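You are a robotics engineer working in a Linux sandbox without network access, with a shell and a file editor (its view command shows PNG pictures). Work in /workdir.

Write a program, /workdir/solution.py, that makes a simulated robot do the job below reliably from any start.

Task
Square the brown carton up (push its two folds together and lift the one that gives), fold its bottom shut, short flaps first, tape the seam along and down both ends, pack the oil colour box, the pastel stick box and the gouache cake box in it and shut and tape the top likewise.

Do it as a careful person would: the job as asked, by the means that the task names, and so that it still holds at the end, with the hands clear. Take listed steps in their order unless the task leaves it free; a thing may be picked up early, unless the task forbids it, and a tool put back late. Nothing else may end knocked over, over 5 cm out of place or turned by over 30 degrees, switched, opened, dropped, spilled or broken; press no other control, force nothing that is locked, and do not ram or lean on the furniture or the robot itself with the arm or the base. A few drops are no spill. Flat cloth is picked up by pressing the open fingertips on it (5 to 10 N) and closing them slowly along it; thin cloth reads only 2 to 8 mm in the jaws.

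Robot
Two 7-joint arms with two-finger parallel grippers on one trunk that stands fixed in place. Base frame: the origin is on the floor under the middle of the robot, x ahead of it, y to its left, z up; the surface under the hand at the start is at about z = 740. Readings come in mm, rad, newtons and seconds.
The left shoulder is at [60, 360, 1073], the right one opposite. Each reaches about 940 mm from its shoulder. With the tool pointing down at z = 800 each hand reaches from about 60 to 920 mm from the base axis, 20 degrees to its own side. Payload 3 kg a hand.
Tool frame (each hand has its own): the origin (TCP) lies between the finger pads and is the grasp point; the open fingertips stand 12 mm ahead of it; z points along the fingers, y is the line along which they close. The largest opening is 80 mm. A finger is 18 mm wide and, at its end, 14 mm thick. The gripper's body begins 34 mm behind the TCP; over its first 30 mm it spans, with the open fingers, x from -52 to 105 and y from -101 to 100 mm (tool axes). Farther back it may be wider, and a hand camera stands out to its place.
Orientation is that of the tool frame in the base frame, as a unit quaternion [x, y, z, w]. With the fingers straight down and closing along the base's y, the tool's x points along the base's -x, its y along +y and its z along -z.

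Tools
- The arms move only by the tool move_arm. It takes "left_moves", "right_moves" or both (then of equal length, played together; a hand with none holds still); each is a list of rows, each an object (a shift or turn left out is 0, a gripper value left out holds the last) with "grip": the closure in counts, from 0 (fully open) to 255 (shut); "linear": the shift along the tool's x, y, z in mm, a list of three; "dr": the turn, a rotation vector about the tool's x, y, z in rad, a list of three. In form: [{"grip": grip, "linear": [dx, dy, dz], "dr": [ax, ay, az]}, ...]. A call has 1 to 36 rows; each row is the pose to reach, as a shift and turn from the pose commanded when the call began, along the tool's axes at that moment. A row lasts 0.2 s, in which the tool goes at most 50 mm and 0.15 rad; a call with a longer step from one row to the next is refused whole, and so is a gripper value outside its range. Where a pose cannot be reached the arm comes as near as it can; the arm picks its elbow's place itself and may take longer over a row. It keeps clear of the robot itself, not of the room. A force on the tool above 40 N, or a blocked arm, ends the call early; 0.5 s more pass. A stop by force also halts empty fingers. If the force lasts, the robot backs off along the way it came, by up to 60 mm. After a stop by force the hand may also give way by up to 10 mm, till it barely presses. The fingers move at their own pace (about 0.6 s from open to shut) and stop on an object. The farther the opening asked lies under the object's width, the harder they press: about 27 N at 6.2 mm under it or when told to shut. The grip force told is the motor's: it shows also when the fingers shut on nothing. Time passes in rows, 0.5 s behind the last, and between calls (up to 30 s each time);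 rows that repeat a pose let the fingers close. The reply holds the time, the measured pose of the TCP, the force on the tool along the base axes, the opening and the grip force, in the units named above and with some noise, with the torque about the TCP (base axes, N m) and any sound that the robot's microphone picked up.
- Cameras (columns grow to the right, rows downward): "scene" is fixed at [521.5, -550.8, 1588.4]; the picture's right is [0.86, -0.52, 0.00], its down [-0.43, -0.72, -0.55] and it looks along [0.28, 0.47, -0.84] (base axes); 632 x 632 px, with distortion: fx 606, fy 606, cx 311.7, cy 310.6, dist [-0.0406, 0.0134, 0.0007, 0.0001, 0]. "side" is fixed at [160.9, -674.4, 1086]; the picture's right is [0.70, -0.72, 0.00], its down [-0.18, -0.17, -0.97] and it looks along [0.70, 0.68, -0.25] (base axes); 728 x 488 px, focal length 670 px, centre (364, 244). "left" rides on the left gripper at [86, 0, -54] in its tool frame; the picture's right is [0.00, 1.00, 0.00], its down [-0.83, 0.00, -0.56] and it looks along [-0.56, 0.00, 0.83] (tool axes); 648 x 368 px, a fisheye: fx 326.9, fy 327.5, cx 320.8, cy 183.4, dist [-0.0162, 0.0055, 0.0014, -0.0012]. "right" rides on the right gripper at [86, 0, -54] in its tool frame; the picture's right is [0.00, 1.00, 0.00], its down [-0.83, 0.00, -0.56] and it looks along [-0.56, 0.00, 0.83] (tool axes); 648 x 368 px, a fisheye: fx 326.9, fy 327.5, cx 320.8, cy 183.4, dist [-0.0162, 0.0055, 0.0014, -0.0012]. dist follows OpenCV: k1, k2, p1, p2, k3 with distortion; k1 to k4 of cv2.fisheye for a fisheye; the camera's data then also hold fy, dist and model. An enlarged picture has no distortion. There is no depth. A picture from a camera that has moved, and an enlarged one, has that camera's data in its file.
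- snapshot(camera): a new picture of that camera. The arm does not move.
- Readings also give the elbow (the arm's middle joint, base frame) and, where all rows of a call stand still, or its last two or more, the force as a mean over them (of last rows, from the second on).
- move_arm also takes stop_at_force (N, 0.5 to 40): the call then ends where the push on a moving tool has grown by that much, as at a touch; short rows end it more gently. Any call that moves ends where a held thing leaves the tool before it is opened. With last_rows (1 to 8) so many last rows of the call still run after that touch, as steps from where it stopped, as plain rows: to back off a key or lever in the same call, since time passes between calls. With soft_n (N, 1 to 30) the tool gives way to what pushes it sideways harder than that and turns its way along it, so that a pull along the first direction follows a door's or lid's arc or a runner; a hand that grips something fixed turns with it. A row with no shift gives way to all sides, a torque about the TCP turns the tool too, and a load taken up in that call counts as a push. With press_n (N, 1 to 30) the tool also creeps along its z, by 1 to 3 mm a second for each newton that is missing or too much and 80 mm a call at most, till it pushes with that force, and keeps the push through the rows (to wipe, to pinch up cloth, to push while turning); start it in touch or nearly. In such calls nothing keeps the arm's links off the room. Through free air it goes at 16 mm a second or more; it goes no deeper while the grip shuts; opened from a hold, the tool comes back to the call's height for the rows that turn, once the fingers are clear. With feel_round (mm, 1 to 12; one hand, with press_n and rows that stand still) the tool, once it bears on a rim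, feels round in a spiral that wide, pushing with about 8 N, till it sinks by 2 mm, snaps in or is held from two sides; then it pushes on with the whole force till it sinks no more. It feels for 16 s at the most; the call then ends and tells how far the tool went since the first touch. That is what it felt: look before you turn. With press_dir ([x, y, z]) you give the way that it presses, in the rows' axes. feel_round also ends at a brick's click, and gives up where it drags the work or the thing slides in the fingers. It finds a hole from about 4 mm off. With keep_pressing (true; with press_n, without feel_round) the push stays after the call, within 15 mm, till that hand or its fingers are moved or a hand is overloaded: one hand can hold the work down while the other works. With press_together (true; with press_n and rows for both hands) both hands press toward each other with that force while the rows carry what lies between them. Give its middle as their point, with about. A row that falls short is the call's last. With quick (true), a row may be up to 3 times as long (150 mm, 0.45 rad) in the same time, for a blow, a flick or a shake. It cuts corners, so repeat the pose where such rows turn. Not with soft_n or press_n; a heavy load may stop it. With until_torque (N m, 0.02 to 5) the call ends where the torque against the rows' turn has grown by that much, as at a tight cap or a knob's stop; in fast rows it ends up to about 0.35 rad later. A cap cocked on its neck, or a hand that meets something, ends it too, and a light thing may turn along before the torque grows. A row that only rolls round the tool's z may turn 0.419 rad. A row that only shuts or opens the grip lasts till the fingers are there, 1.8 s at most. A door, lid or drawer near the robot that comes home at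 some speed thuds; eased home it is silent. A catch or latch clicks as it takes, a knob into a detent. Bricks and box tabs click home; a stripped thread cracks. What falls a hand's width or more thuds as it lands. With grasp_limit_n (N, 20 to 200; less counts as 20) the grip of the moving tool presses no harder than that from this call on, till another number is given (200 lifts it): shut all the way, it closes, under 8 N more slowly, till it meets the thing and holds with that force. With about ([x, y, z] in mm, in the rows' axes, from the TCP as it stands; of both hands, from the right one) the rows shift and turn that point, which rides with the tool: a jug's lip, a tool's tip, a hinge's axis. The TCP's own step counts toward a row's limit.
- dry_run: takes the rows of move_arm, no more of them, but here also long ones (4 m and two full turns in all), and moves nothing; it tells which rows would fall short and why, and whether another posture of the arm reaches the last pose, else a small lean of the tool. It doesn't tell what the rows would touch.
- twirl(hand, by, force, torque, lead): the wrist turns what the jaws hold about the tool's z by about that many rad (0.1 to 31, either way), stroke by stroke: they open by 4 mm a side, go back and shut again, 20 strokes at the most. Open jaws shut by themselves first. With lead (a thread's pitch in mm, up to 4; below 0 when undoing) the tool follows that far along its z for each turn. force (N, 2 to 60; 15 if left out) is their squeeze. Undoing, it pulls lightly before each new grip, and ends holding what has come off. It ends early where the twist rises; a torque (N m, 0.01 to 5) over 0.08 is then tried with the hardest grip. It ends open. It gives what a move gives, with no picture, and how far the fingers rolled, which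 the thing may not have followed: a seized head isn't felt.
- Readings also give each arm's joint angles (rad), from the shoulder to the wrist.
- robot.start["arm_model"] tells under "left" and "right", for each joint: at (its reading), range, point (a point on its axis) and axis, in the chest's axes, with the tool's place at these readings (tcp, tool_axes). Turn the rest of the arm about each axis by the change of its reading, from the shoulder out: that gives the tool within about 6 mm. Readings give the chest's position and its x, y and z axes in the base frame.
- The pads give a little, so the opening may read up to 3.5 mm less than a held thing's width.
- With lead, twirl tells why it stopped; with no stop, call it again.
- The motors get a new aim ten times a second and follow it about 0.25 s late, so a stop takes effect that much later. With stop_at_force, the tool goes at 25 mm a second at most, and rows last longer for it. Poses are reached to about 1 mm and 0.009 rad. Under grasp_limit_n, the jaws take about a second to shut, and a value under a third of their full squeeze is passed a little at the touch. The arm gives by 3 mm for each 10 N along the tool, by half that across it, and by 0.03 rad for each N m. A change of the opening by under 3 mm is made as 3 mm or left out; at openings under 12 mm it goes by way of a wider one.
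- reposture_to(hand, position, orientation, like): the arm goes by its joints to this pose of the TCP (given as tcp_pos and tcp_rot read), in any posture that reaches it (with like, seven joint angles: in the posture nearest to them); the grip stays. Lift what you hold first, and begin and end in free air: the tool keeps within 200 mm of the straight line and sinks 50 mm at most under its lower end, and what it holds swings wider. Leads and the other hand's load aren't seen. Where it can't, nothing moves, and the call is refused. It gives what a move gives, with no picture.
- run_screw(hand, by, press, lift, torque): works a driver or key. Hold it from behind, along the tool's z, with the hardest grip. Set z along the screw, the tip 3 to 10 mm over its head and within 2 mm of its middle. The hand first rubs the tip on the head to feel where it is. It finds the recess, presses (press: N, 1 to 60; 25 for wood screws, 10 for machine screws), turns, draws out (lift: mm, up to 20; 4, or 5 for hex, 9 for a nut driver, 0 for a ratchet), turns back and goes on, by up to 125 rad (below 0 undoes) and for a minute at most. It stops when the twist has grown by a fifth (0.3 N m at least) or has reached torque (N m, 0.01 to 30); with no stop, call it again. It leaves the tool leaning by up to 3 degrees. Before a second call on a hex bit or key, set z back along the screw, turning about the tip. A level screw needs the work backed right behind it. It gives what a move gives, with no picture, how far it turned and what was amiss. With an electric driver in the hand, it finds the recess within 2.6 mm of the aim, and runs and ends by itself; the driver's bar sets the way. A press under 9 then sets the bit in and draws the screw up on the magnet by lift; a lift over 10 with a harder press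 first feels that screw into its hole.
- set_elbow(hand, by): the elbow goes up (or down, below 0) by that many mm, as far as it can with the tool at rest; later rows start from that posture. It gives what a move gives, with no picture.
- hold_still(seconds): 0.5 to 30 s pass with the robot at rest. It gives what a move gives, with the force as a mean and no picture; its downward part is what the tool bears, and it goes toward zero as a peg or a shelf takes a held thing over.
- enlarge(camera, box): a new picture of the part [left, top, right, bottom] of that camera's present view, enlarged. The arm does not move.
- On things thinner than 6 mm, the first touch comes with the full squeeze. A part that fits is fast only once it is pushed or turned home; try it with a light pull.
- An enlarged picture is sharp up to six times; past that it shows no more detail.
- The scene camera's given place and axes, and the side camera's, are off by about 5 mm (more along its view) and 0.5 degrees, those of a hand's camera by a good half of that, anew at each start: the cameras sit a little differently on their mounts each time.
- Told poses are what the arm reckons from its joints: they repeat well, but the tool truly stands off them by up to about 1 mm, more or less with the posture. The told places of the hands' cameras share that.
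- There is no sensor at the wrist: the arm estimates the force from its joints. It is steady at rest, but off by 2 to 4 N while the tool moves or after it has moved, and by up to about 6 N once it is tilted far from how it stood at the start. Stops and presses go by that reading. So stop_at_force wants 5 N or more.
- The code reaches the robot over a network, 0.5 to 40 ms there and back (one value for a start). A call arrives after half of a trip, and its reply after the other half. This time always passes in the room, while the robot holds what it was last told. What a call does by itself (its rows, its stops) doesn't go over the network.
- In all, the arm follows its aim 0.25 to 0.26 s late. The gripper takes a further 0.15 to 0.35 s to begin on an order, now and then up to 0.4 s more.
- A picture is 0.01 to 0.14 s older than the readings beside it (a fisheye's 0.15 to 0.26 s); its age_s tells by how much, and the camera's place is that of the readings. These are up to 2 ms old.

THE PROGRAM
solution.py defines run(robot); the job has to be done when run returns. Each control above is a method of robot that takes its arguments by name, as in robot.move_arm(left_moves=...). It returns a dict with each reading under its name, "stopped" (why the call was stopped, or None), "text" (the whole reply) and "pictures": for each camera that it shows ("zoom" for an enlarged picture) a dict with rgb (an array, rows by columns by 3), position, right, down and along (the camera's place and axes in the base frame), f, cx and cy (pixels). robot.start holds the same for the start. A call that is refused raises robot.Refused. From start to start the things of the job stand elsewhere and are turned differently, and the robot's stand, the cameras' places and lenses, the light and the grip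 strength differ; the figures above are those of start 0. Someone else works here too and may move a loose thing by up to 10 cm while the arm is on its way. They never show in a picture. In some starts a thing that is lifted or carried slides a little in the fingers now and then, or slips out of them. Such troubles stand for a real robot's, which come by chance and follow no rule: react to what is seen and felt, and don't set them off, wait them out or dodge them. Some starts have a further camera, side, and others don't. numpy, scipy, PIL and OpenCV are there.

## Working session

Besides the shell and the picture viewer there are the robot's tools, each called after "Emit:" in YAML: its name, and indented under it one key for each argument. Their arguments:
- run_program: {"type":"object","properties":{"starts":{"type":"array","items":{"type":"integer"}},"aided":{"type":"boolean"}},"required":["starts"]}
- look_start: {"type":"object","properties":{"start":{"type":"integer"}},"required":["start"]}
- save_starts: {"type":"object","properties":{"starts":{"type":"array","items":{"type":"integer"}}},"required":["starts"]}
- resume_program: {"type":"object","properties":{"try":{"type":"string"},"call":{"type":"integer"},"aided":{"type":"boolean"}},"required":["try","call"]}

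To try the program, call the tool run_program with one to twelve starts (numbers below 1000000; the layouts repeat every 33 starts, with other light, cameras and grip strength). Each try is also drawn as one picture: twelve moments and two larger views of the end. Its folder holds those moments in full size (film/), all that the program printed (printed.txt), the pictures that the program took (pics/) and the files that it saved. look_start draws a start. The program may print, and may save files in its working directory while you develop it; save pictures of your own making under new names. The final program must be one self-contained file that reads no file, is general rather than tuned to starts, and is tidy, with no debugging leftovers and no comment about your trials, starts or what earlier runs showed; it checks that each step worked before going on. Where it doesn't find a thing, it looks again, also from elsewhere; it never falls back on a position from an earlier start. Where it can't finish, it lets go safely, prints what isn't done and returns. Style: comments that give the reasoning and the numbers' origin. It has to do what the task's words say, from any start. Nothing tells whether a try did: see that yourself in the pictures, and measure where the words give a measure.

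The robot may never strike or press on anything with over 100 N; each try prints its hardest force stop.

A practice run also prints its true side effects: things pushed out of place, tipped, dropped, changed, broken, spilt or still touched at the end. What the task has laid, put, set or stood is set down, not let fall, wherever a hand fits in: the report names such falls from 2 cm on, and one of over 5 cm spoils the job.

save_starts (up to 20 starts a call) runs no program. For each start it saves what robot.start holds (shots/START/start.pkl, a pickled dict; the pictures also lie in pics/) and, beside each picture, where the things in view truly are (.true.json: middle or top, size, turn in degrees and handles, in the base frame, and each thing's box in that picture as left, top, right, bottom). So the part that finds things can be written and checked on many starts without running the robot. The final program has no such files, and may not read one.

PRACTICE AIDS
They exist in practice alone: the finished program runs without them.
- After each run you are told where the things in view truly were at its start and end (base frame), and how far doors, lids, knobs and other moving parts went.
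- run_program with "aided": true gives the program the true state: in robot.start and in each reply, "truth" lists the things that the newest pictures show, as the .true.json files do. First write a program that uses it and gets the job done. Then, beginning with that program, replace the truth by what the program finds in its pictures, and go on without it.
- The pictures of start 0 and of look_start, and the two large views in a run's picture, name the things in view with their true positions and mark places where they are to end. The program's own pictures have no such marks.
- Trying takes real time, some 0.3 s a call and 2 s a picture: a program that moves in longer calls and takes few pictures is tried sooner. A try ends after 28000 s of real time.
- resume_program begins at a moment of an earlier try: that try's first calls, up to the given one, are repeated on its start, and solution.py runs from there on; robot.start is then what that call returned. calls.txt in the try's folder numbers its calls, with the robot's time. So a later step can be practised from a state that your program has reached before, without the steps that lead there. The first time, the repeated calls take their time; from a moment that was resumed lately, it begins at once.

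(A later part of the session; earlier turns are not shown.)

```bash
cd /workdir && sed -n 1,420p src/c_steps.py
```

```text
# ---------------------------------------------------------------- room on the bench

def outline(place, length, width, spacing=8.0):
    """Points all over a rectangle."""
    x, y = np.meshgrid(*(np.linspace(-s / 2, s / 2, int(s / spacing) + 2) for s in (length, width)))
    return place.origin + np.column_stack([x.ravel(), y.ravel(), 0 * x.ravel()]) @ place.turn.T


def clearance(points, rectangles):
    """The least distance, seen from above, from the points to any (place, length, width)."""
    gaps = [np.linalg.norm(np.maximum(np.abs(place.local(points)[:, :2]) - vec(length, width) / 2, 0), axis=1).min()
            for place, length, width in rectangles]
    return min(gaps, default=1e3)


PACK_LEAN = 22.0       # at this lean the hand, 166 across camera and motor, passes between the spread flaps
PACK_OFFSET = 9.0      # and this far toward its camera from the carton's middle it has equal room on both sides
SHELF = 250.0          # boxes wait left of this y, clear of the flat carton and of the hands that turn it over


class Job:
    """The steps of the task. Each looks before it acts and checks what it did."""

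    def __init__(self, robot):
        self.arms = Arms(robot)
        self.eyes = Eyes(robot, self.arms)
        self.edge = self.left_end = self.spot = None
        self.flat = self.sleeve = self.carton = None      # the carton while it is flat, lies open, stands
        self.gun = self.gun_astray = None                 # the gun's own place, and where to look if it is not there
        self.boxes = {}                                   # those that are not packed yet
        self.squeeze = 19.0                               # mm by which each hand pushes into its fold: about 28 N
        self.passes = 0                                   # of the gun over the seam at hand

    def survey(self):
        self.edge, self.left_end, self.flat, self.gun, self.boxes = self.eyes.survey()
        # The carton is to stand near the front edge, away from the instruction card, and about 670 from the right
        # shoulder: that arm has to reach its far end, and to have room for the gun before its near one.
        x = max(self.edge + 126, 628)
        self.spot = Place(vec(x, np.interp(x, (628, 676), (-20, -55)), 0), -6.0)

    def back_off(self):
        """Sets down what the hands hold and takes them out of the way, so that a step can begin afresh."""
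        arms = self.arms
        for hand in HANDS:
            with suppress(Trouble):
                if arms.holding[hand] == 'gun':
                    arms.shift(hand, max(self.carton.origin[2] + 260 - arms.aim[hand][0][2], 0) * UP, step=25)
                    self.return_gun()
                elif arms.holding[hand]:
                    arms.shift(hand, (TABLE + 14 - arms.aim[hand][0][2]) * UP, step=5, until_force=7)
                    arms.holding[hand] = None
                    arms.grip(hand, min(arms.opening(hand) + 25, 80))
            with suppress(Trouble):
                arms.shift(hand, -60 * arms.aim[hand][1][:, 2], step=20)
            with suppress(Trouble):
                arms.park(hand)

    # ------------------------------------------------------------ boxes

    def obstacles(self, but):
        things = [(place, *BOXES[name][:2]) for name, place in self.boxes.items() if name != but]
        return things + ([(self.flat, *FLAT_SIZE)] if self.flat else [])

    def box_grasp(self, name, lean, offsets):
        """The left hand's grasp across a box with most room for the fingers: (position, yaw, room), or None."""
        box, (_, width, _) = self.boxes[name], BOXES[name]
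        best = None
        for yaw in (box.yaw, box.yaw + 180):
            joint = wrap(yaw - bearing(box.origin - SHOULDER['left']), -45)
            for offset in offsets:
                hand = Place(Place(box.origin, yaw).at(-offset, 0, -3), yaw)     # pads on the upper 15 mm of the box
                if not -198 < joint < 108 or not all(
                        in_reach('left', hand.at(0, 0, z), pointing_down(yaw, lean)) for z in (0, 100)):
                    continue
                fingers = np.vstack([outline(Place(hand.at(0, s * (width / 2 + 19), 0), yaw), 22, 20) for s in (-1, 1)])
                room = clearance(fingers, self.obstacles(name))
                score = min(room, 8) - 0.1 * abs(offset) - 0.005 * abs(joint + 90)
                if best is None or score > best[0]:
                    best = (score, hand.origin, yaw, room)
        return best and best[1:]

    def any_grasp(self, name):
        for lean in (0.0, PACK_LEAN):
            grasp = self.box_grasp(name, lean, (0, 12, -12, 24, -24))
            if grasp and grasp[2] > 2:
                return lean, (0, 12, -12, 24, -24)
        return None

    def pick(self, name, lean, offsets):
        """Lifts a box with the left hand. Tells how the hand's yaw and place relate to the box; None if it failed."""
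        arms, (_, width, _) = self.arms, BOXES[name]
        for _ in range(4):
            grasp = self.box_grasp(name, lean, offsets)
            if not grasp:
                return None
            position, yaw, _ = grasp
            arms.travel('left', position + 100 * UP, yaw, lean, opening=width + 20)
            expected, self.boxes[name] = self.boxes[name], self.eyes.box(name, self.boxes[name])
            if np.linalg.norm(self.boxes[name].origin - expected.origin) < 15:
                break
        grasp = self.box_grasp(name, lean, offsets)
        if not grasp or grasp[2] < 1:
            return None
        position, yaw, _ = grasp
        arms.trim('left')
        arms.travel('left', position + 32 * UP, yaw, lean)
        if not arms.go('left', (position, None), step=10, until_force=10):
            arms.grip('left', 0, limit=20)           # the gentlest grip there is
            if width - 5.5 < arms.opening('left') < width + 2:
                arms.holding['left'] = name
                with suppress(Slipped):
                    arms.go('left', (position + 45 * UP, None), step=15)
                    return Place(self.boxes[name].origin, yaw).local(position)
            arms.grip('left', width + 20)
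        arms.go('left', (position + 100 * UP, None))
        self.boxes[name] = self.eyes.box(name, self.boxes[name])
        return None

    def release(self, name, position):
        """Lowers the held box the last bit, gently in case it sits lower in the fingers than thought, and lets go."""
        self.arms.go('left', (position, None), step=5, until_force=7)
        self.arms.holding['left'] = None
        self.arms.grip('left', BOXES[name][1] + 14)

    def shelf_place(self, name):
        """The nearest place on the left that leaves room round the box for the open fingers."""
        length, width, height = BOXES[name]
        gap = self.left_end + 10          # the next bench, which is as high, begins 20 from this one
        places = [Place(vec(x, y, TABLE + height), 0.0) for y in np.arange(SHELF + 5, SHELF + 300, 10)
                  for x in np.arange(self.edge + 85, 795, 20) if abs(y - gap) > width / 2 + 2]
        return next(p for p in places if clearance(outline(p, length - 20, width + 60), self.obstacles(name)) > 22)

    def is_shelved(self, name):
        box = self.boxes[name]
        grasp = self.box_grasp(name, PACK_LEAN, (PACK_OFFSET,))
        return outline(box, *BOXES[name][:2])[:, 1].min() > SHELF - 35 and grasp and grasp[2] > 5

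    def shelve(self, name, lean, offsets):
        held = self.pick(name, lean, offsets)
        if held is None:
            return
        target = self.shelf_place(name)
        yaw = 180.0 if lean or wrap(self.arms.yaw('left') + 90, 45) < 0 else 0.0
        position = Place(target.origin, yaw).at(*held)
        try:
            self.arms.travel('left', position + 45 * UP, yaw, lean)
            self.arms.go('left', (position + 12 * UP, None), step=20)
            self.release(name, position)
            self.boxes[name] = target
        except Slipped:
            self.boxes[name] = Place(self.arms.pose('left')[0] * vec(1, 1, 0) + target.origin[2] * UP, 0.0)
        self.arms.go('left', (self.arms.aim['left'][0] * vec(1, 1, 0) + 870 * UP, None), opening=80)
        self.boxes[name] = self.eyes.box(name, self.boxes[name])

    @staticmethod
    def fingertip(point, heading):
        """The shut fingers' tip on a point, leaning back by 40 degrees, which reaches 90 farther than upright ones."""
        rotation = pointing_down(heading + 180, 40)
        return point - TIP * rotation[:, 2] + FINGER * rotation[:, 0], rotation

    def drag(self, hand, begin, end, heading, press=3.5):
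        """Slides a thing by a point on its top. 3.5 mm give about 8 N; the fingers' friction is twice the bench's."""
        arms = self.arms
        arms.travel(hand, self.fingertip(begin + 25 * UP, heading)[0], heading + 180, 40, opening=2)
        arms.trim(hand)
        for point, above, step in ((begin, 6, 8), (begin, -press, 2.5), (end, -press, 15), (end, 30, 20)):
            arms.go(hand, self.fingertip(point + above * UP, heading), step=step)

    def draw_nearer(self, name):
        """Slides a box that cannot be grasped toward the left shoulder, or out of a jam, under a leaning fingertip."""
        arms, box = self.arms, self.boxes[name]

        def plan():
            others, options = self.obstacles(name), []
            for hand in HANDS:
                heading = bearing(box.origin - SHOULDER[hand])
                if not in_reach(hand, *self.fingertip(box.origin, heading)):
                    continue
                start_gap = min(clearance(outline(box, *BOXES[name][:2]), others), 6)
                for direction in range(0, 360, 15):
                    for distance in range(15, 200, 15):
                        end = Place(Place(box.origin, direction).at(distance, 0), box.yaw)
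                        points = outline(end, *BOXES[name][:2])
                        gap = clearance(points, others)
                        if (gap < max(start_gap, 1) or not in_reach(hand, *self.fingertip(end.origin, heading))
                                or points[:, 0].min() < self.edge + 15 or end.origin[0] > box.origin[0] + 5):
                            break
                        far = np.linalg.norm((end.origin - SHOULDER['left'])[:2])
                        options.append((max(far, 745) - 2 * min(gap, 45) + 0.05 * distance + 20 * (hand == 'right'),
                                        hand, heading, end))
            if not options:
                raise Trouble(f'the {name} can be neither grasped nor slid')
            return min(options, key=lambda option: option[0])[1:]

        hand, heading, _ = plan()
        arms.park('left' if hand == 'right' else 'right')
        above = Place(box.origin, heading).at(-70, 0, 110)
        arms.travel(hand, above, heading + 180, 20, opening=80)
        box = self.boxes[name] = self.eyes.box(name, box, hand)
        planned, heading, end = plan()
        if planned == hand:
            self.drag(hand, box.origin, end.origin, heading)
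            arms.travel(hand, Place(end.origin, heading).at(-70, 0, 110), heading + 180, 20, opening=80)
            self.boxes[name] = self.eyes.box(name, end, hand)
        if hand == 'right':
            arms.park('right')

    def clear_bench(self):
        """Puts the boxes aside: the carton needs their room, and some lie too far off to be taken as packing needs."""
        for _ in range(14):
            waiting = sorted((name for name in self.boxes if not self.is_shelved(name)),
                             key=lambda name: np.linalg.norm(self.boxes[name].origin - SHOULDER['left']))
            if not waiting:
                return self.arms.park('left')
            ready = [name for name in waiting if self.any_grasp(name)]
            if ready:
                self.shelve(ready[0], *self.any_grasp(ready[0]))
            else:
                self.draw_nearer(waiting[0])
        raise Trouble('the boxes could not be put aside')

    # ------------------------------------------------------------ from flat to standing

    def lay_out_flat(self):
        """Slides the flat carton under the right hand's fingertips to where each hand has one fold before it."""
        arms = self.arms
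        target = Place(vec(max(self.edge + 115, 660), -12, TABLE), 0.0)
        for _ in range(8):
            self.flat = flat = self.eyes.flat(self.flat)
            turn = wrap(target.yaw - flat.yaw)
            if np.linalg.norm(flat.origin - target.origin) < 18 and abs(turn) < 4:
                return
            turn = np.clip(1.25 * turn, -120, 120)     # it lags behind the fingers' turn by about a quarter
            yaw = 20 - turn / 2
            arms.travel('right', flat.at(0, 0, 60), yaw, opening=80)
            arms.trim('right')
            press = (12.4 + TIP - 6) * UP             # 6 mm into its top layer are about 14 N
            arms.go('right', (flat.origin + press + 10 * UP, None), step=12)
            arms.go('right', (flat.origin + press, None), step=2)
            # Its corners swing 222 out, so a large turn is made near the front edge, away from the instruction card.
            pivot = target.origin if abs(turn) < 25 else vec(self.edge + 125, target.origin[1], TABLE)
            arms.go('right', (pivot + press, None), (None, pointing_down(yaw + turn / 2)),
                    (None, pointing_down(yaw + turn)), (target.origin + press, None), step=20, turn=5)
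            arms.shift('right', 60 * UP)
            self.flat = target
        raise Trouble('the flat carton could not be slid into place')

    def square_up(self, angle):
        """Pushes the folds together, lifts the one that gives, and opens the sleeve from this angle to past square.

        A crease springs back to about half of its largest bend, so the sleeve is opened far past 90. For that it
        rests on its lower middle crease as a diamond; its two lower walls rise by `left` and `right` degrees.
        """
        arms = self.arms
        crease = Place(self.sleeve.at(0, -LENGTH / 2, 3.5), self.sleeve.yaw)

        def finger(hand, left, right, press, above=0.0):
            folds = {'left': LENGTH * vec(0, *cos_sin(left)), 'right': WIDTH * vec(0, *cos_sin(180 - right))}
            inward = unit(folds['right'] - folds['left']) * OUTWARD[hand]
            # Past 40 degrees the hand leans out, or its body would meet the upper wall that rises beside it.
            lean = max(0, (right if hand == 'left' else left) - 40)
            rotation = pointing_down(-90 * OUTWARD[hand], -lean)
            on_side = rotation @ vec(FINGER + 3, 0, -9.5 if hand == 'left' else -6)    # the fold bulges by 3
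            return crease.pose(folds[hand] + on_side + press * inward + above * UP, rotation)

        def level(angle, press):
            cos, sin = cos_sin(angle)
            left = np.degrees(np.arctan2(WIDTH * sin, LENGTH + WIDTH * cos))
            return left, angle - left, press

        for hand in HANDS:       # both fingers of a hand stand within the 88 mm that the walls are high
            above, rotation = finger(hand, 0, angle, -14, 70)
            arms.travel(hand, above, crease.yaw - 90 * OUTWARD[hand], np.degrees(np.arcsin(rotation[2, 0])), opening=37)
        arms.trim(*HANDS)
        arms.both(finger, (0, angle, -14, 20))
        arms.both(finger, (0, angle, -14), step=8)
        if self.flat:
            arms.both(finger, (0, 1, self.squeeze), step=5)
            arms.both(finger, (2.5, 1, self.squeeze), (5, 2, self.squeeze), step=4)
            arms.both(finger, (8, 6, 14), level(40, 6), step=10)
            if (arms.force('left') - arms.force('right')) @ crease.turn[:, 1] / 2 > 14:
                arms.both(finger, (3, 2, 3), (0, 1, -14), (0, 1, -14, 70), step=10)
                self.squeeze = min(self.squeeze + 2.5, 23.5)      # the hands stop at 40 N
                return
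        else:
            arms.both(finger, (0, angle + 5, 6), level(angle + 20, 5), step=8)
        arms.both(finger, *(level(a, np.interp(a, (60, 105), (4, 2))) for a in (60, 90, 105, 120, 131) if a > angle + 20), step=10)
        # Ease it down on its long wall while its spring still holds it between the fingers.
        arms.both(finger, (36, 80, 2), (28, 72, 2), (19, 67, 2), (10, 64, 2), step=10, turn=4)
        arms.both(finger, (9, 64, -12), (9, 64, -35, 10), (9, 64, -45, 50), step=10)

    def stand_up(self, angle):
        """Takes the lying sleeve by its upper bottom flap and stands it bottom up, with the seam away from the robot."""
        arms, sleeve = self.arms, self.sleeve
        cos, sin = cos_sin(angle)
        level = rot('y', -90) @ pointing_down(90)           # pointing away from the robot, closing up and down
        depth = 26.0
        grasp = vec(-WALL / 2 - FLAP + depth, -WIDTH * cos, WIDTH * sin + 5)
        arms.travel('right', sleeve.at(-110, -120, 260), 90, opening=50)
        arms.go('right', sleeve.pose(grasp + vec(-65, -100, 70), rot('y', -45) @ pointing_down(90)),
                sleeve.pose(grasp + vec(-60, 0, 0), level))
        arms.go('right', sleeve.pose(grasp, level), step=20)
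        arms.grip('right', 0, limit=20)
        if not 1.5 < arms.opening('right') < 6:
            arms.grip('right', 50)
            raise Trouble('the flap was missed')
        arms.holding['right'] = 'carton'
        # It is still 17 out of square. The first short flap will square it, which turns it by that and shifts it.
        place = Place(self.spot.at(-6, -20), self.spot.yaw + 15)
        foot = place.at(-21, -SIDE + 3, RIM_INVERTED + FLAP - depth)
        arms.go('right', sleeve.pose(grasp + 80 * UP, level), step=30)
        arms.go('right', (vec(foot[0] - 30, 30, 1020), rot('y', -45) @ pointing_down(90)),
                (vec(foot[0] + 15, -20, 1015), pointing_down(90)), (foot + 35 * UP, pointing_down(place.yaw)), step=35, turn=6)
        arms.go('right', (foot - 8 * UP, None), step=5, until_force=7)
        arms.holding['right'] = None
        arms.grip('right', 34)
        arms.shift('right', 80 * UP)
        self.carton = Standing(place.at(0, 0, RIM_INVERTED), place.yaw, -17.0)

    def erect(self):
        for _ in range(6):
            if self.carton:
                return self.look()
            angle = 2.0
            if self.sleeve:
                self.sleeve, angle = self.eyes.lying(self.sleeve)
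                self.flat = Place(self.sleeve.at(0, -WIDTH / 2), self.sleeve.yaw) if angle < 9 else None
                self.arms.park(*HANDS)
            if self.flat:
                self.lay_out_flat()
                self.sleeve, angle = Place(self.flat.at(0, WIDTH / 2), self.flat.yaw), 1.0
            if angle < 60:
                self.square_up(angle)
                self.arms.park(*HANDS)
            else:
                self.stand_up(angle)
        raise Trouble('the carton does not open')

    # ------------------------------------------------------------ shutting an end

    def look(self, flaps=None, hands=HANDS):
        """Measures the standing carton anew; flaps are the angles that they should have by now."""
        if flaps is not None:
            self.carton.flaps = vec(*flaps)
        self.carton = self.eyes.standing(self.carton, hands)
        return self.carton

    def make_way(self, for_hand):
        other = 'right' if for_hand == 'left' else 'left'
        self.arms.go(other, (self.carton.at(-50, OUTWARD[other] * 260, 200), None))

    def crease_short_flap(self, hand):
        """Bends the near (left hand) or far (right hand) short flap in to 120, so that it stays at about 60.

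        The empty carton slides under half a newton, so the fingertips bear down on the flap's edge as they lead it.
        The hand works 33 off the middle, where a long flap passes between its body and its camera.
        """
        arms, carton, side = self.arms, self.carton, OUTWARD[hand]
        index = 0 if hand == 'left' else 1
        across = rot('z', carton.skew)
        hinge = vec(-side * END, 0, -SHORT_DROP) + across @ vec(0, side * 33, 0)
        rotation = pointing_down(-90 * side)

        def on_edge(angle, above=0.0):
            cos, sin = cos_sin(angle)
            press = np.interp(angle, (20, 45), (3, 0))
            point = across @ vec(side * (FLAP * sin - CARD / 2 * cos - 4), 0, FLAP * cos + CARD / 2 * sin)
            return carton.pose(hinge + point + (TIP - press + above) * UP, rotation)

        begin = carton.flaps[index]
        if begin < 30:
            self.make_way(hand)
            arms.travel(hand, on_edge(begin, 35)[0], carton.yaw - 90 * side, opening=2)
            arms.trim(hand)
            arms.go(hand, on_edge(begin, 8), step=20)
            arms.go(hand, *(on_edge(a) for a in np.linspace(begin, 90, 13)), step=8)
            arms.go(hand, *(on_edge(a, 4) for a in (75, 60, 45)), on_edge(45, 80), step=20)
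            flaps = carton.flaps.copy()
            flaps[index] = 45
            carton.origin = carton.at(0, -1.5 * carton.skew)
            carton.yaw, carton.skew = carton.yaw + carton.skew, 0.2 * carton.skew
            carton = self.look(flaps)
        # A second stroke, on its face, bends it further. Deeper, the camera's stalk would meet the long flap.
        def on_face(angle, above=0.0):
            cos, sin = cos_sin(min(angle, 90))
            inward = 54 * sin - CARD / 2 * cos - 14        # the shut fingers are 28 thick; their inner edge leads
            below = 27 * cos_sin(max(angle - 90, 0))[1]    # and past 90 their outer one, 27 from the hinge
            return carton.pose(vec(-side * (END - inward), side * 33, -SHORT_DROP)
                               + (54 * cos + CARD / 2 * sin - below + TIP + above) * UP, rotation)

        begin = carton.flaps[index]
        self.make_way(hand)
        arms.travel(hand, on_face(begin, 60)[0], carton.yaw - 90 * side, opening=2)
        arms.trim(hand)
        arms.go(hand, on_face(begin, 10))
        arms.go(hand, *(on_face(a) for a in (*np.linspace(begin, 90, 5), 128)), step=8)
        arms.go(hand, on_face(90), on_face(70, 3), on_face(55, 10), on_face(55, 90), step=25)
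        flaps = carton.flaps.copy()
        flaps[index] = 60
        self.look(flaps)

    def slide(self, begin, end, half, height, lean, clear, squeeze):
        """Comes down on both sides of the carton, squeezes it, and slides it from one Place to the other."""
        arms = self.arms

        def pusher(hand, place, out, above=0.0):
            rotation = pointing_down(-90 * OUTWARD[hand], -lean)
            corner = vec(0, OUTWARD[hand] * (half + CARD / 2 + out), height + above)
            return place.pose(corner - TIP * rotation[:, 2] + FINGER * rotation[:, 0], rotation)

        arms.travel_together({hand: (pusher(hand, begin, clear, 60)[0], begin.yaw - 90 * OUTWARD[hand], -lean)
                              for hand in HANDS}, opening=80)
        arms.trim(*HANDS)
        if arms.both(pusher, (begin, clear), step=10, until_force=12):
            raise Trouble('the fingers came down on the carton, not beside it')
        arms.both(pusher, (begin, 0), (begin, -squeeze), step=6)
        stations = [Place(begin.origin + (end.origin - begin.origin) * k, begin.yaw + (end.yaw - begin.yaw) * k)
                    for k in np.linspace(0, 1, int(abs(end.yaw - begin.yaw) / 5) + 2)[1:]]
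```

```bash
cd /workdir && sed -n 420,830p src/c_steps.py; cat src/d_run.py
```

```text
                    for k in np.linspace(0, 1, int(abs(end.yaw - begin.yaw) / 5) + 2)[1:]]
        arms.both(pusher, *((place, -squeeze) for place in stations), step=12)
        arms.both(pusher, (end, 15), step=8)
        arms.both(pusher, (end, 30, 70))

    def centre(self):
        """Takes the long flaps between both hands, which sets them upright, and slides the carton to its spot."""
        carton = self.carton
        spot = Place(self.spot.origin + carton.origin[2] * UP, self.spot.yaw)
        clear = 22 - 65 * np.sin(np.radians(min(carton.flaps[2:].min(), 0)))
        # The flaps come to bear on the short flaps' edges: about 2 degrees in if those stand, 6 if they are creased.
        self.slide(carton, spot, SIDE, 60, 25, clear, 11 if carton.flaps[:2].min() > 45 else 8)
        self.carton = Standing(spot.origin, spot.yaw, carton.skew, carton.flaps)
        self.look([*carton.flaps[:2], 0, 0])

    def slide_shut(self, goal, by_ends=False):
        """Slides the carton by its walls, so that the two that are held come to lie along the goal's x."""
        carton, origin = self.carton, goal.origin + self.carton.origin[2] * UP
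        # 3.5 mm give about 7 N, twice what the packed carton weighs.
        self.slide(Place(carton.origin, carton.yaw - 90 * by_ends), Place(origin, goal.yaw), END if by_ends else SIDE,
                   -25, 8, 18, 3.5)
        self.carton = Standing(origin, goal.yaw - 90 * by_ends, carton.skew, carton.flaps)
        self.look()

    def turn_round(self):
        """Turns the shut carton until its far end is the near one, in two strokes of up to 90 degrees."""
        pivot = Place(vec(max(self.edge + 135, 620), self.spot.origin[1], 0), 45.0)       # its corners swing 137 out
        self.slide_shut(pivot)
        self.slide_shut(pivot, by_ends=True)

    def fold_long_flaps(self):
        """Folds the long flaps flat, one after the other. They come back to about 50, and keep the short ones down.

        They jam on the short flaps' edges unless those lie flat, so the left hand holds both of those down at first.
        Their creases take 0.45 N m, so they too are led by their edges, under about 12 N.
        """
        arms, carton = self.arms, self.carton
        near, far, right, left = carton.flaps

        def on_edge(hand, angle, press):
            side, (cos, sin), reach = OUTWARD[hand], cos_sin(angle), FLAP + 1 - press
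            rotation = pointing_down(-90 * side, -42)
            # The right hand works toward the far end, past the left one. The edge rolls over the fingertips by 9.
            point = vec(35 - 35 * side, side * (SIDE - reach * sin + CARD / 2 * cos), reach * cos + CARD / 2 * sin)
            return carton.pose(point - rotation @ vec(np.interp(angle, (40, 90), (2, -7)), 0, TIP), rotation)

        def lead(hand, begin, end):
            angles = np.linspace(begin, end, int(abs(end - begin) / 8) + 2)
            arms.go(hand, *(on_edge(hand, a, np.interp(a, (24, 60), (4.5, 0))) for a in angles), step=7)

        def take_up(hand, begin, end):
            arms.travel(hand, on_edge(hand, begin, -60)[0], carton.yaw - 90 * OUTWARD[hand], -42, opening=2)
            arms.trim(hand)
            arms.go(hand, on_edge(hand, begin, -10))
            lead(hand, begin, max(begin, end))

        def let_go(hand):
            arms.go(hand, *(on_edge(hand, a, 0) for a in (78, 68, 58)), on_edge(hand, 45, -4), on_edge(hand, 35, -15), step=10)
            arms.shift(hand, -100 * arms.aim[hand][1][:, 2])

        self.make_way('left')
        if right < 30:
            between = FLAP * (cos_sin(near)[1] - cos_sin(far)[1]) / 2
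            arms.travel('left', carton.at(between, 33, 120), carton.yaw - 90, opening=80)
            arms.trim('left')
            arms.go('left', (carton.at(between, 33, 62), None))
            arms.go('left', (carton.at(between, 33, 35), None), (carton.at(0, 33, 9), None), step=12)
        take_up('right', right, 40)
        if right < 30:
            arms.go('left', (carton.at(0, 36, 60), None), (carton.at(0, 40, 110), None), (carton.at(0, 120, 150), None))
        lead('right', max(right, 40), 88)
        take_up('left', left, 60)           # meanwhile the right hand's pressure keeps the carton from sliding
        let_go('right')
        lead('left', max(left, 60), 88)
        let_go('left')
        self.look([88, 88, 50, 50])

    def hold_seam(self):
        """Presses both long flaps flat at the near end, a fingertip on each, with the hand leaning out of the gun's way."""
        arms, carton = self.arms, self.carton
        rotation = pointing_down(0, -30)

        def at_height(z):
            return carton.pose(vec(-92, 0, z) - rotation @ vec(FINGER, 0, TIP), rotation)

        cos, sin = cos_sin(carton.flaps[2:].min())
        arms.travel('left', at_height(FLAP * cos + 50)[0], carton.yaw, -30, opening=max(2 * (SIDE - FLAP * sin) + 24, 46))
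        arms.trim('left')
        arms.go('left', at_height(FLAP * cos + 10))
        arms.go('left', at_height(min(FLAP * cos + 5, 20)), step=8)
        arms.go('left', at_height(-5), step=5, opening=46)      # about 18 N
        self.look([90, 90, 90, 90], ['right'])

    # ------------------------------------------------------------ taping

    def tumble_gun(self, roll, rest):
        """Draws the gun by its handle to the free middle of the bench and turns it there; then draws it on to its
        place if it lies on its plate, or else rolls it a quarter turn toward that, far enough for it to tip over."""
        arms, azimuth = self.arms, bearing(roll.origin - SHOULDER['right'])
        yaw = wrap(roll.yaw, azimuth + 45)
        reverse = 180 * (abs(yaw - azimuth - 45) > 140)       # where the last joint ends, the hand goes the other way round
        yaw = wrap(yaw + reverse, azimuth + 45)
        middle, goal = vec(self.edge + 215, -430, 0), yaw + 90 if reverse else self.gun.yaw
        tip = 85 if rest[2, 2] < -0.9 else 50 * rest[1, 2]

        def hand(point, heading, share=0.0, above=5.0):
            tilt = rot('z', heading) @ rot('y', 15 * share) @ rot('x', tip * share)     # 15 keep the hand off the bench
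            turn = tilt @ rot('z', reverse) @ rest
            return gun_on_bench(point, turn) + turn @ GUN_BUTT + above * UP, tilt @ DOWN

        grasp = hand(roll.origin, yaw, above=2)[0]
        arms.travel('right', grasp * vec(1, 1, 0) + 990 * UP, yaw, opening=66)
        arms.go('right', (grasp + 70 * UP, None), step=25)
        arms.trim('right')
        if not arms.go('right', (grasp, pointing_down(yaw)), step=10, until_force=12):
            arms.grip('right', 0)
            if arms.opening('right') > 15:
                way = [hand(roll.origin, yaw)] + [hand(middle, heading) for heading in np.linspace(yaw, goal, 16)]
                if not reverse:
                    way += [hand(middle, goal, share) for share in np.linspace(0.1, 1, 10)] if tip else [
                        hand(self.gun.at(*GUN_ROLL), goal, above=2)]
                arms.holding['right'] = 'handle'
                with suppress(Slipped):
                    arms.go('right', *way, step=25, turn=6)
                arms.holding['right'] = None
        arms.grip('right', 70)
        arms.shift('right', -90 * arms.aim['right'][1][:, 2], step=15)
        self.gun_astray = Place(arms.aim['right'][0] + vec(150, 0, 0), 0.0)

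    def fetch_gun(self):
        """Brings the gun back to its place and onto its plate, however it has fallen."""
        for _ in range(10):
            self.arms.park(*HANDS)
            roll, rest = self.eyes.fallen_gun(self.gun_astray)
            self.gun_astray, turn, carton = roll, roll.turn @ rest, self.carton
            gun = Place(gun_on_bench(roll.origin, turn), roll.yaw)
            if rest[2, 2] > 0.9 and gun.is_near(self.gun, 25, 12):
                self.gun_astray = None
                return
            handle, way = gun.origin + turn @ GUN_BUTT, (vec(self.edge + 215, -430, 0) - roll.origin) * vec(1, 1, 0)
            swept = np.vstack([outline(Place(place + k * way, roll.yaw), *size) for k in np.linspace(0, 1, 8)
                               for place, size in ((gun.origin, (307, 125)), (handle, (224, 204)))])
            blocked = clearance(swept, [(carton, 2 * END, 2 * SIDE)]) < 15
            if blocked and carton.origin[1] < 80:
                self.slide_shut(Place(vec(carton.origin[0], 100, 0), self.spot.yaw))       # as far as the boxes allow
            elif blocked or not in_reach('right', handle, pointing_down(0)):
                heading = bearing(roll.origin - SHOULDER['right'])
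                top = Place(roll.origin, heading).at(-25, 0, 56) if abs(rest[2, 2]) > 0.9 else (
                    gun.origin + turn @ (GUN_ROLL * vec(1, 1, 0)) + 54 * UP)
                self.arms.travel('right', Place(top, heading).at(-150, 0, 180), heading + 180, 20)
                self.drag('right', top, top + way * min(250 / np.linalg.norm(way), 1), heading, 5)
                self.gun_astray = Place(self.arms.aim['right'][0], 0.0)
            else:
                self.tumble_gun(roll, rest)
        raise Trouble('the tape gun could not be brought back')

    def gun_raised(self, share):
        """The right hand's pose as it rolls the gun up from its side, about its nose, which stays on the bench.

        Lifted flat, the gun would twist in the fingers under its own weight. The handle rises by 26 degrees, to keep
        the hand's body off the bench, and swings toward the carton, to keep the wrist within reach.
        """
        foot = GUN_ROLLER + (TABLE - GUN_LEVEL) * UP
        turn = rot('z', self.gun.yaw - 40 * share) @ rot('y', 26 * share) @ rot('x', 72 * share)
        return self.gun.at(*foot) + 9 * np.hypot(*turn[2, :2]) * UP + turn @ (GUN_GRIP - foot), turn @ DOWN

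    def grasp_gun(self):
        arms = self.arms
        self.gun_astray = self.gun
        arms.travel('right', self.gun.at(*GUN_GRIP) + 190 * UP, self.gun.yaw, opening=44)
        gun = self.eyes.gun(self.gun)
        if not gun or not gun.is_near(self.gun, 35, 15):
            raise Trouble('the tape gun is not in its place')
        grasp = gun.at(*GUN_GRIP)
        arms.travel('right', grasp + 45 * UP, gun.yaw)
        arms.trim('right')
        if not arms.go('right', (grasp, pointing_down(gun.yaw)), step=10, until_force=20):
            arms.grip('right', 0)       # the roller is 183 from the fingers: they need all their force
        if not 18 < arms.opening('right') < 26:
            arms.grip('right', 44)
            raise Trouble('the handle was missed')
        arms.holding['right'] = 'gun'

    def return_gun(self):
        """Carries the gun low round the carton, sets its nose down and rolls it onto its side, as it lay."""
        arms, upright = self.arms, self.gun_raised(1)
        position, rotation = arms.aim['right']
        arms.go('right', (vec(position[0], min(position[1], self.carton.origin[1] - 190), position[2]), None),
                (upright[0] + 50 * UP, upright[1]), step=35, turn=7)
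        arms.go('right', *map(self.gun_raised, np.linspace(1, 0.05, 10)), step=20)
        arms.go('right', self.gun_raised(0), step=3, until_force=8)
        arms.holding['right'] = self.gun_astray = None
        arms.grip('right', 44)
        arms.shift('right', 150 * UP)

    def tape(self):
        """Draws the gun along the seam and down the near wall, and tips it onto its blade.

        The tape takes hold from about 5 N on. The handle prises the jaws open at 0.028 N m for each newton of their
        force, so the gun is aimed at the card along its own length. At the far wall there is no room for that: there
        it hangs, and only a strong grip can begin the strip on that wall. The roller is lifted round the edges, on
        which it would jam; the tape spans those few millimetres by itself.
        """
        arms, was_shut = self.arms, self.carton.flaps.min() > 80
        self.hold_seam()
        carton = self.carton
        wall, top, tail = END + CARD / 2, CARD / 2, 60.0
        lever = GUN_ROLLER - GUN_GRIP

        def gun_at(x, z, pitch, y=-3.0):
            turn = rot('y', pitch) @ rot('x', 90)
            return carton.pose(vec(x, y, z) - turn @ lever, turn @ DOWN)

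        def give(pitch, load):
            """The arm gives 0.3 mm/N, and through the gun's long lever 1 mm/N more across that lever."""
            across = vec(*cos_sin(pitch + 10.6)[::-1])
            return 0.3 * load + across * (across @ load)

        def rolling(x, z, normal, pitch, push=10.0, drag=3.0):
            """The roller pressed on the point (x, z), whose normal stands `normal` degrees up from +x."""
            cos, sin = cos_sin(normal)
            load = push * vec(cos, sin) + drag * vec(sin, -cos)
            return gun_at(*(vec(x, z) + ROLLER_RADIUS * vec(cos, sin) - give(pitch, load)), pitch)

        def bear_on(x, z, normal, pitch, least, tries):
            """Presses until the push is felt to be right, in case the gun sits in the fingers otherwise than thought."""
            nonlocal lever
            cos, sin = cos_sin(normal)
            unloaded = arms.force('right')
            for _ in range(tries):
                arms.go('right', rolling(x, z, normal, pitch, drag=0), step=4)
                push = (arms.force('right') - unloaded) @ carton.turn @ vec(cos, 0, sin)
                if least < push < 15:
                    return
                deeper = np.clip(0.8 * (10 - push) * give(pitch, vec(cos, sin)) @ vec(cos, sin), -6, 5)
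                lever = lever + deeper * vec(cos, 0, sin) @ rot('y', pitch) @ rot('x', 90)

        def pin(x, y, z, lean):
            rotation = pointing_down(-90, -lean)
            return carton.pose(vec(x, y, z) - rotation @ vec(FINGER, 0, TIP), rotation)

        arms.park('right')
        self.grasp_gun()
        from_far_wall = arms.last['right_grasp_force'] > 33 and not was_shut
        arms.go('right', *map(self.gun_raised, np.linspace(0.1, 1, 10)), step=20)
        low = TABLE + 30 - carton.origin[2]
        arms.go('right', (arms.aim['right'][0] + 15 * UP, None), gun_at(100, low, 35, -230), step=25, turn=7)
        if from_far_wall:
            arms.go('right', gun_at(134, 3 - tail, 85, -120), gun_at(134, 3 - tail, 85), step=25)
            bear_on(wall, 3 - tail, 0, 85, 3, 2)
            arms.go('right', rolling(wall, -5, 0, 85), gun_at(wall + 5, 4, 85), gun_at(wall + 9, 17, 85),
                    gun_at(wall - 8, 21, 90), step=6)
        else:
            arms.go('right', gun_at(wall - 8, 26, 45, -135), gun_at(wall - 8, 26, 90), step=25)
        arms.heard = ''
        bear_on(wall - 8, top, 90, 90, 7, 5)
        arms.go('right', rolling(-20, top, 90, 90), step=8)
        if 'rip' not in arms.heard and not was_shut:
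            raise Trouble('no tape came off the roll')
        # The tape holds the flaps now. The left hand clears the seam and pins the carton down beside it.
        arms.shift('left', vec(-10, 0, 30))
        arms.go('left', carton.pose(vec(-110, 130, 90), rot('x', -25) @ pointing_down(-45)), pin(0, 110, 60, 45),
                pin(0, 56, 12, 45), opening=2)
        arms.go('left', pin(0, 56, -3, 45), step=6)
        arms.go('right', rolling(3 - wall, top, 90, 90), gun_at(-wall - 4, 17, 90), step=8)
        arms.go('right', *(gun_at(-wall - 4 - 2 * i, 17 - i, 90 - 7.8 * i) for i in range(1, 11)), step=30)
        # From the middle, with both fingertips and about 18 N, the left hand can hold the carton against the roller.
        arms.go('left', pin(0, 56, 20, 45), pin(35, 0, 15, 8), opening=80)
        arms.go('left', pin(35, 0, -7, 8), step=6)
        arms.go('right', gun_at(-wall - 22, -9, 12), step=6)
        bear_on(-wall, -9, 180, 12, 6, 3)
        arms.go('right', rolling(-wall, -tail, 180, 12, 11), step=6)
        arms.heard = ''
        arms.go('right', *(rolling(-wall, -tail, 180, pitch, 3, 0) for pitch in np.linspace(12, 44, 7)), step=15)
        light = arms.force('right')
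        for pitch in (48, 51, 54):            # the blade touches at 50; failing that, the tape tears over it on leaving
            if 'snap' not in arms.heard and light[0] - arms.force('right')[0] < 6:
                arms.go('right', rolling(-wall, -tail, 180, pitch, 4, 0), step=8, turn=2.3)
        arms.go('right', gun_at(-145, -tail, 45), step=15)
        arms.go('left', pin(35, 0, 30, 8), pin(0, 200, 120, 8))
        # Not over the floor, where a slip would lose the gun: up, and along the carton's right side.
        arms.go('right', gun_at(-145, 25, 60), gun_at(-110, 25, 60, -130), gun_at(20, low + 45, 45, -200), step=30)
        self.passes += 1
        self.return_gun()

    def shut_and_tape(self):
        """Does what the upper end needs next, as it is seen, until it is taped."""
        for _ in range(12):
            if self.gun_astray:
                self.fetch_gun()
            near, far, right, left = self.carton.flaps
            if min(right, left) > 80:         # nothing but tape keeps them so flat
                self.arms.park('left')
                near_end, seam, far_end = self.eyes.taped(self.carton)
                if near_end and seam and far_end:
                    break
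                if self.passes > 3:
                    print('The tape does not show all along the seam and down both ends.')
                    break
                if near_end and not far_end:
                    self.arms.park('right')
                    self.turn_round()
            if min(right, left) > 35:
                if not self.carton.is_near(self.spot, 15, 5):
                    self.slide_shut(self.spot)
                self.tape()
                self.look()
            elif right > 30:
                self.fold_long_flaps()
            elif min(near, far) < 50:
                self.crease_short_flap('right' if far < 50 else 'left')
            else:
                self.centre()
                self.fold_long_flaps()
        else:
            raise Trouble('the flaps do not stay shut')
        self.passes = 0
        self.arms.park(*HANDS)

    # ------------------------------------------------------------ turning over and packing

    def turn_over(self):
        """Squeezes the long walls between both open hands and rolls the carton end over end."""
        arms, carton = self.arms, self.carton
        if carton.origin[2] == RIM_UPRIGHT:
            return
        before = 849.0
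        after = RIM_INVERTED + CARD / 2 + TABLE - before

        def palm(hand, place, height, roll, slope, out):
            side = OUTWARD[hand]
            # Camera below at first, above in the end; the wrist slopes up either way, to keep the arm off the bench.
            rotation = rot('y', roll) @ pointing_down(-90 * side, -90) @ rot('y', slope if roll < 90 else -slope)
            point = vec(0, side * (SIDE + CARD / 2 + out + FINGER * cos_sin(slope)[1]), height - place.origin[2])
            return place.pose(point - TIP * rotation[:, 2], rotation)

        arms.travel_together({hand: (carton.at(0, OUTWARD[hand] * 190, 60), carton.yaw - 90 * OUTWARD[hand], -45)
                              for hand in HANDS}, opening=80)
        arms.both(palm, (carton, before + 40, 0, 20, 60), (carton, before, 0, 10, 15))
        arms.trim(*HANDS)
        squeeze = -4.0                 # about 10 N from each side, ten times the carton's weight
        arms.both(palm, (carton, before, 0, 10, squeeze), step=4)
        # Its corners swing 156 from the fingers' line.
        arms.both(palm, (carton, 915, 0, 0, squeeze), step=15, turn=4)
        arms.both(palm, (carton, 915, 90, 0, squeeze), (carton, 915, 180, 0, squeeze), turn=6)
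        arms.both(palm, (self.spot, 860, 180, 10, squeeze), step=15, turn=3)
        arms.both(palm, (self.spot, after + 10, 180, 10, squeeze), step=15)
        arms.both(palm, (self.spot, after - 3, 180, 10, squeeze), step=4)
        arms.both(palm, (self.spot, after, 180, 10, 25), step=8)
        arms.both(palm, (self.spot, 960, 180, 10, 90), (self.spot, 1020, 91, 0, 110), (self.spot, 1020, 0, 50, 110))
        self.carton = Standing(self.spot.origin + RIM_UPRIGHT * UP, self.spot.yaw)
        self.look()

    def spread_long_flaps(self):
        """Bends both long flaps out to 52 at once, so that they stay out at over 20 and let a hand in."""
        arms, carton = self.arms, self.carton

        def spreader(hand, y, z):
            rotation = pointing_down(-90 * OUTWARD[hand], -10)
            return carton.pose(vec(0, OUTWARD[hand] * y, z) - TIP * rotation[:, 2] - FINGER * rotation[:, 0], rotation)

        arms.travel_together({hand: (spreader(hand, 64, 110)[0], carton.yaw - 90 * OUTWARD[hand], -10)
                              for hand in HANDS}, opening=80)
        arms.both(spreader, (64, 55), step=20)
        arms.both(spreader, (75, 55), (100, 48), (122, 33), step=8)
        arms.both(spreader, (100, 48), (75, 60), (75, 110), (150, 170))
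        self.look([0, 0, -23, -23])

    def put_in(self, name, floor):
        """Carries a box low to beside the carton, then up, over the flap and down onto the pile."""
        arms, carton, height = self.arms, self.carton, BOXES[name][2]
        arms.park(*HANDS)
        arms.travel('left', vec(650, 250, 1000), -110, PACK_LEAN)
        held = self.pick(name, PACK_LEAN, (PACK_OFFSET,))
        if held is None:
            return False
        yaw, level = carton.yaw - 90, vec(1, 1, 0)
        middle, beside = carton.at(0, PACK_OFFSET) * level, carton.at(0, 215) * level
        # The hand cannot go below 779 without touching the walls: the lowest box is let go 8 mm short.
        position = middle + max(779, floor + height + held[2]) * UP
        try:
            arms.travel('left', beside + arms.aim['left'][0][2] * UP, yaw, PACK_LEAN)
            arms.go('left', (beside + 950 * UP, None), (middle + 950 * UP, None), step=35)
            arms.trim('left')
            arms.go('left', (position + 15 * UP, pointing_down(yaw, PACK_LEAN)), step=15)
            self.release(name, position)
        except Slipped:
            self.boxes[name] = Place(arms.aim['left'][0] * level + (TABLE + height) * UP, yaw)
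        arms.go('left', (arms.aim['left'][0] * level + 980 * UP, None), step=25)
        box = self.eyes.packed(name, carton, floor)
        if box and np.abs(carton.local(box.origin)[:2]).max() < 70:
            return True
        self.boxes[name] = self.eyes.box(name, self.boxes[name])
        return False

    def pack(self):
        """Piles the boxes across the carton's middle: there the hand fits in, and the short flaps swing past them."""
        for _ in range(16):
            if not self.boxes:
                return self.centre()
            name = next(iter(self.boxes))
            floor = TABLE + CARD + sum(size[2] for other, size in BOXES.items() if other not in self.boxes)
            if self.carton.flaps[2:].max() > -17:
                self.spread_long_flaps()
            elif not self.is_shelved(name):
                self.clear_bench()
            else:
                if self.put_in(name, floor):
                    del self.boxes[name]
                self.look()
        raise Trouble('the boxes could not be packed')


def run(robot):
    job = Job(robot)
    steps = [('finding the things', job.survey), ('making room', job.clear_bench), ('squaring the carton up', job.erect),
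             ('shutting and taping its bottom', job.shut_and_tape), ('turning it over', job.turn_over),
             ('packing the boxes', job.pack), ('shutting and taping its top', job.shut_and_tape)]
    for index, (name, step) in enumerate(steps):
        for attempt in range(8):
            try:
                if attempt and job.carton:
                    job.look()
                step()
                break
            except (Trouble, robot.Refused) as trouble:
                print(f'While {name}: {trouble}')
                job.back_off()
        else:
            print('Not done: ' + ', '.join(name for name, _ in steps[index:]) + '.')
            return
    print('The carton is packed, shut and taped.')
```

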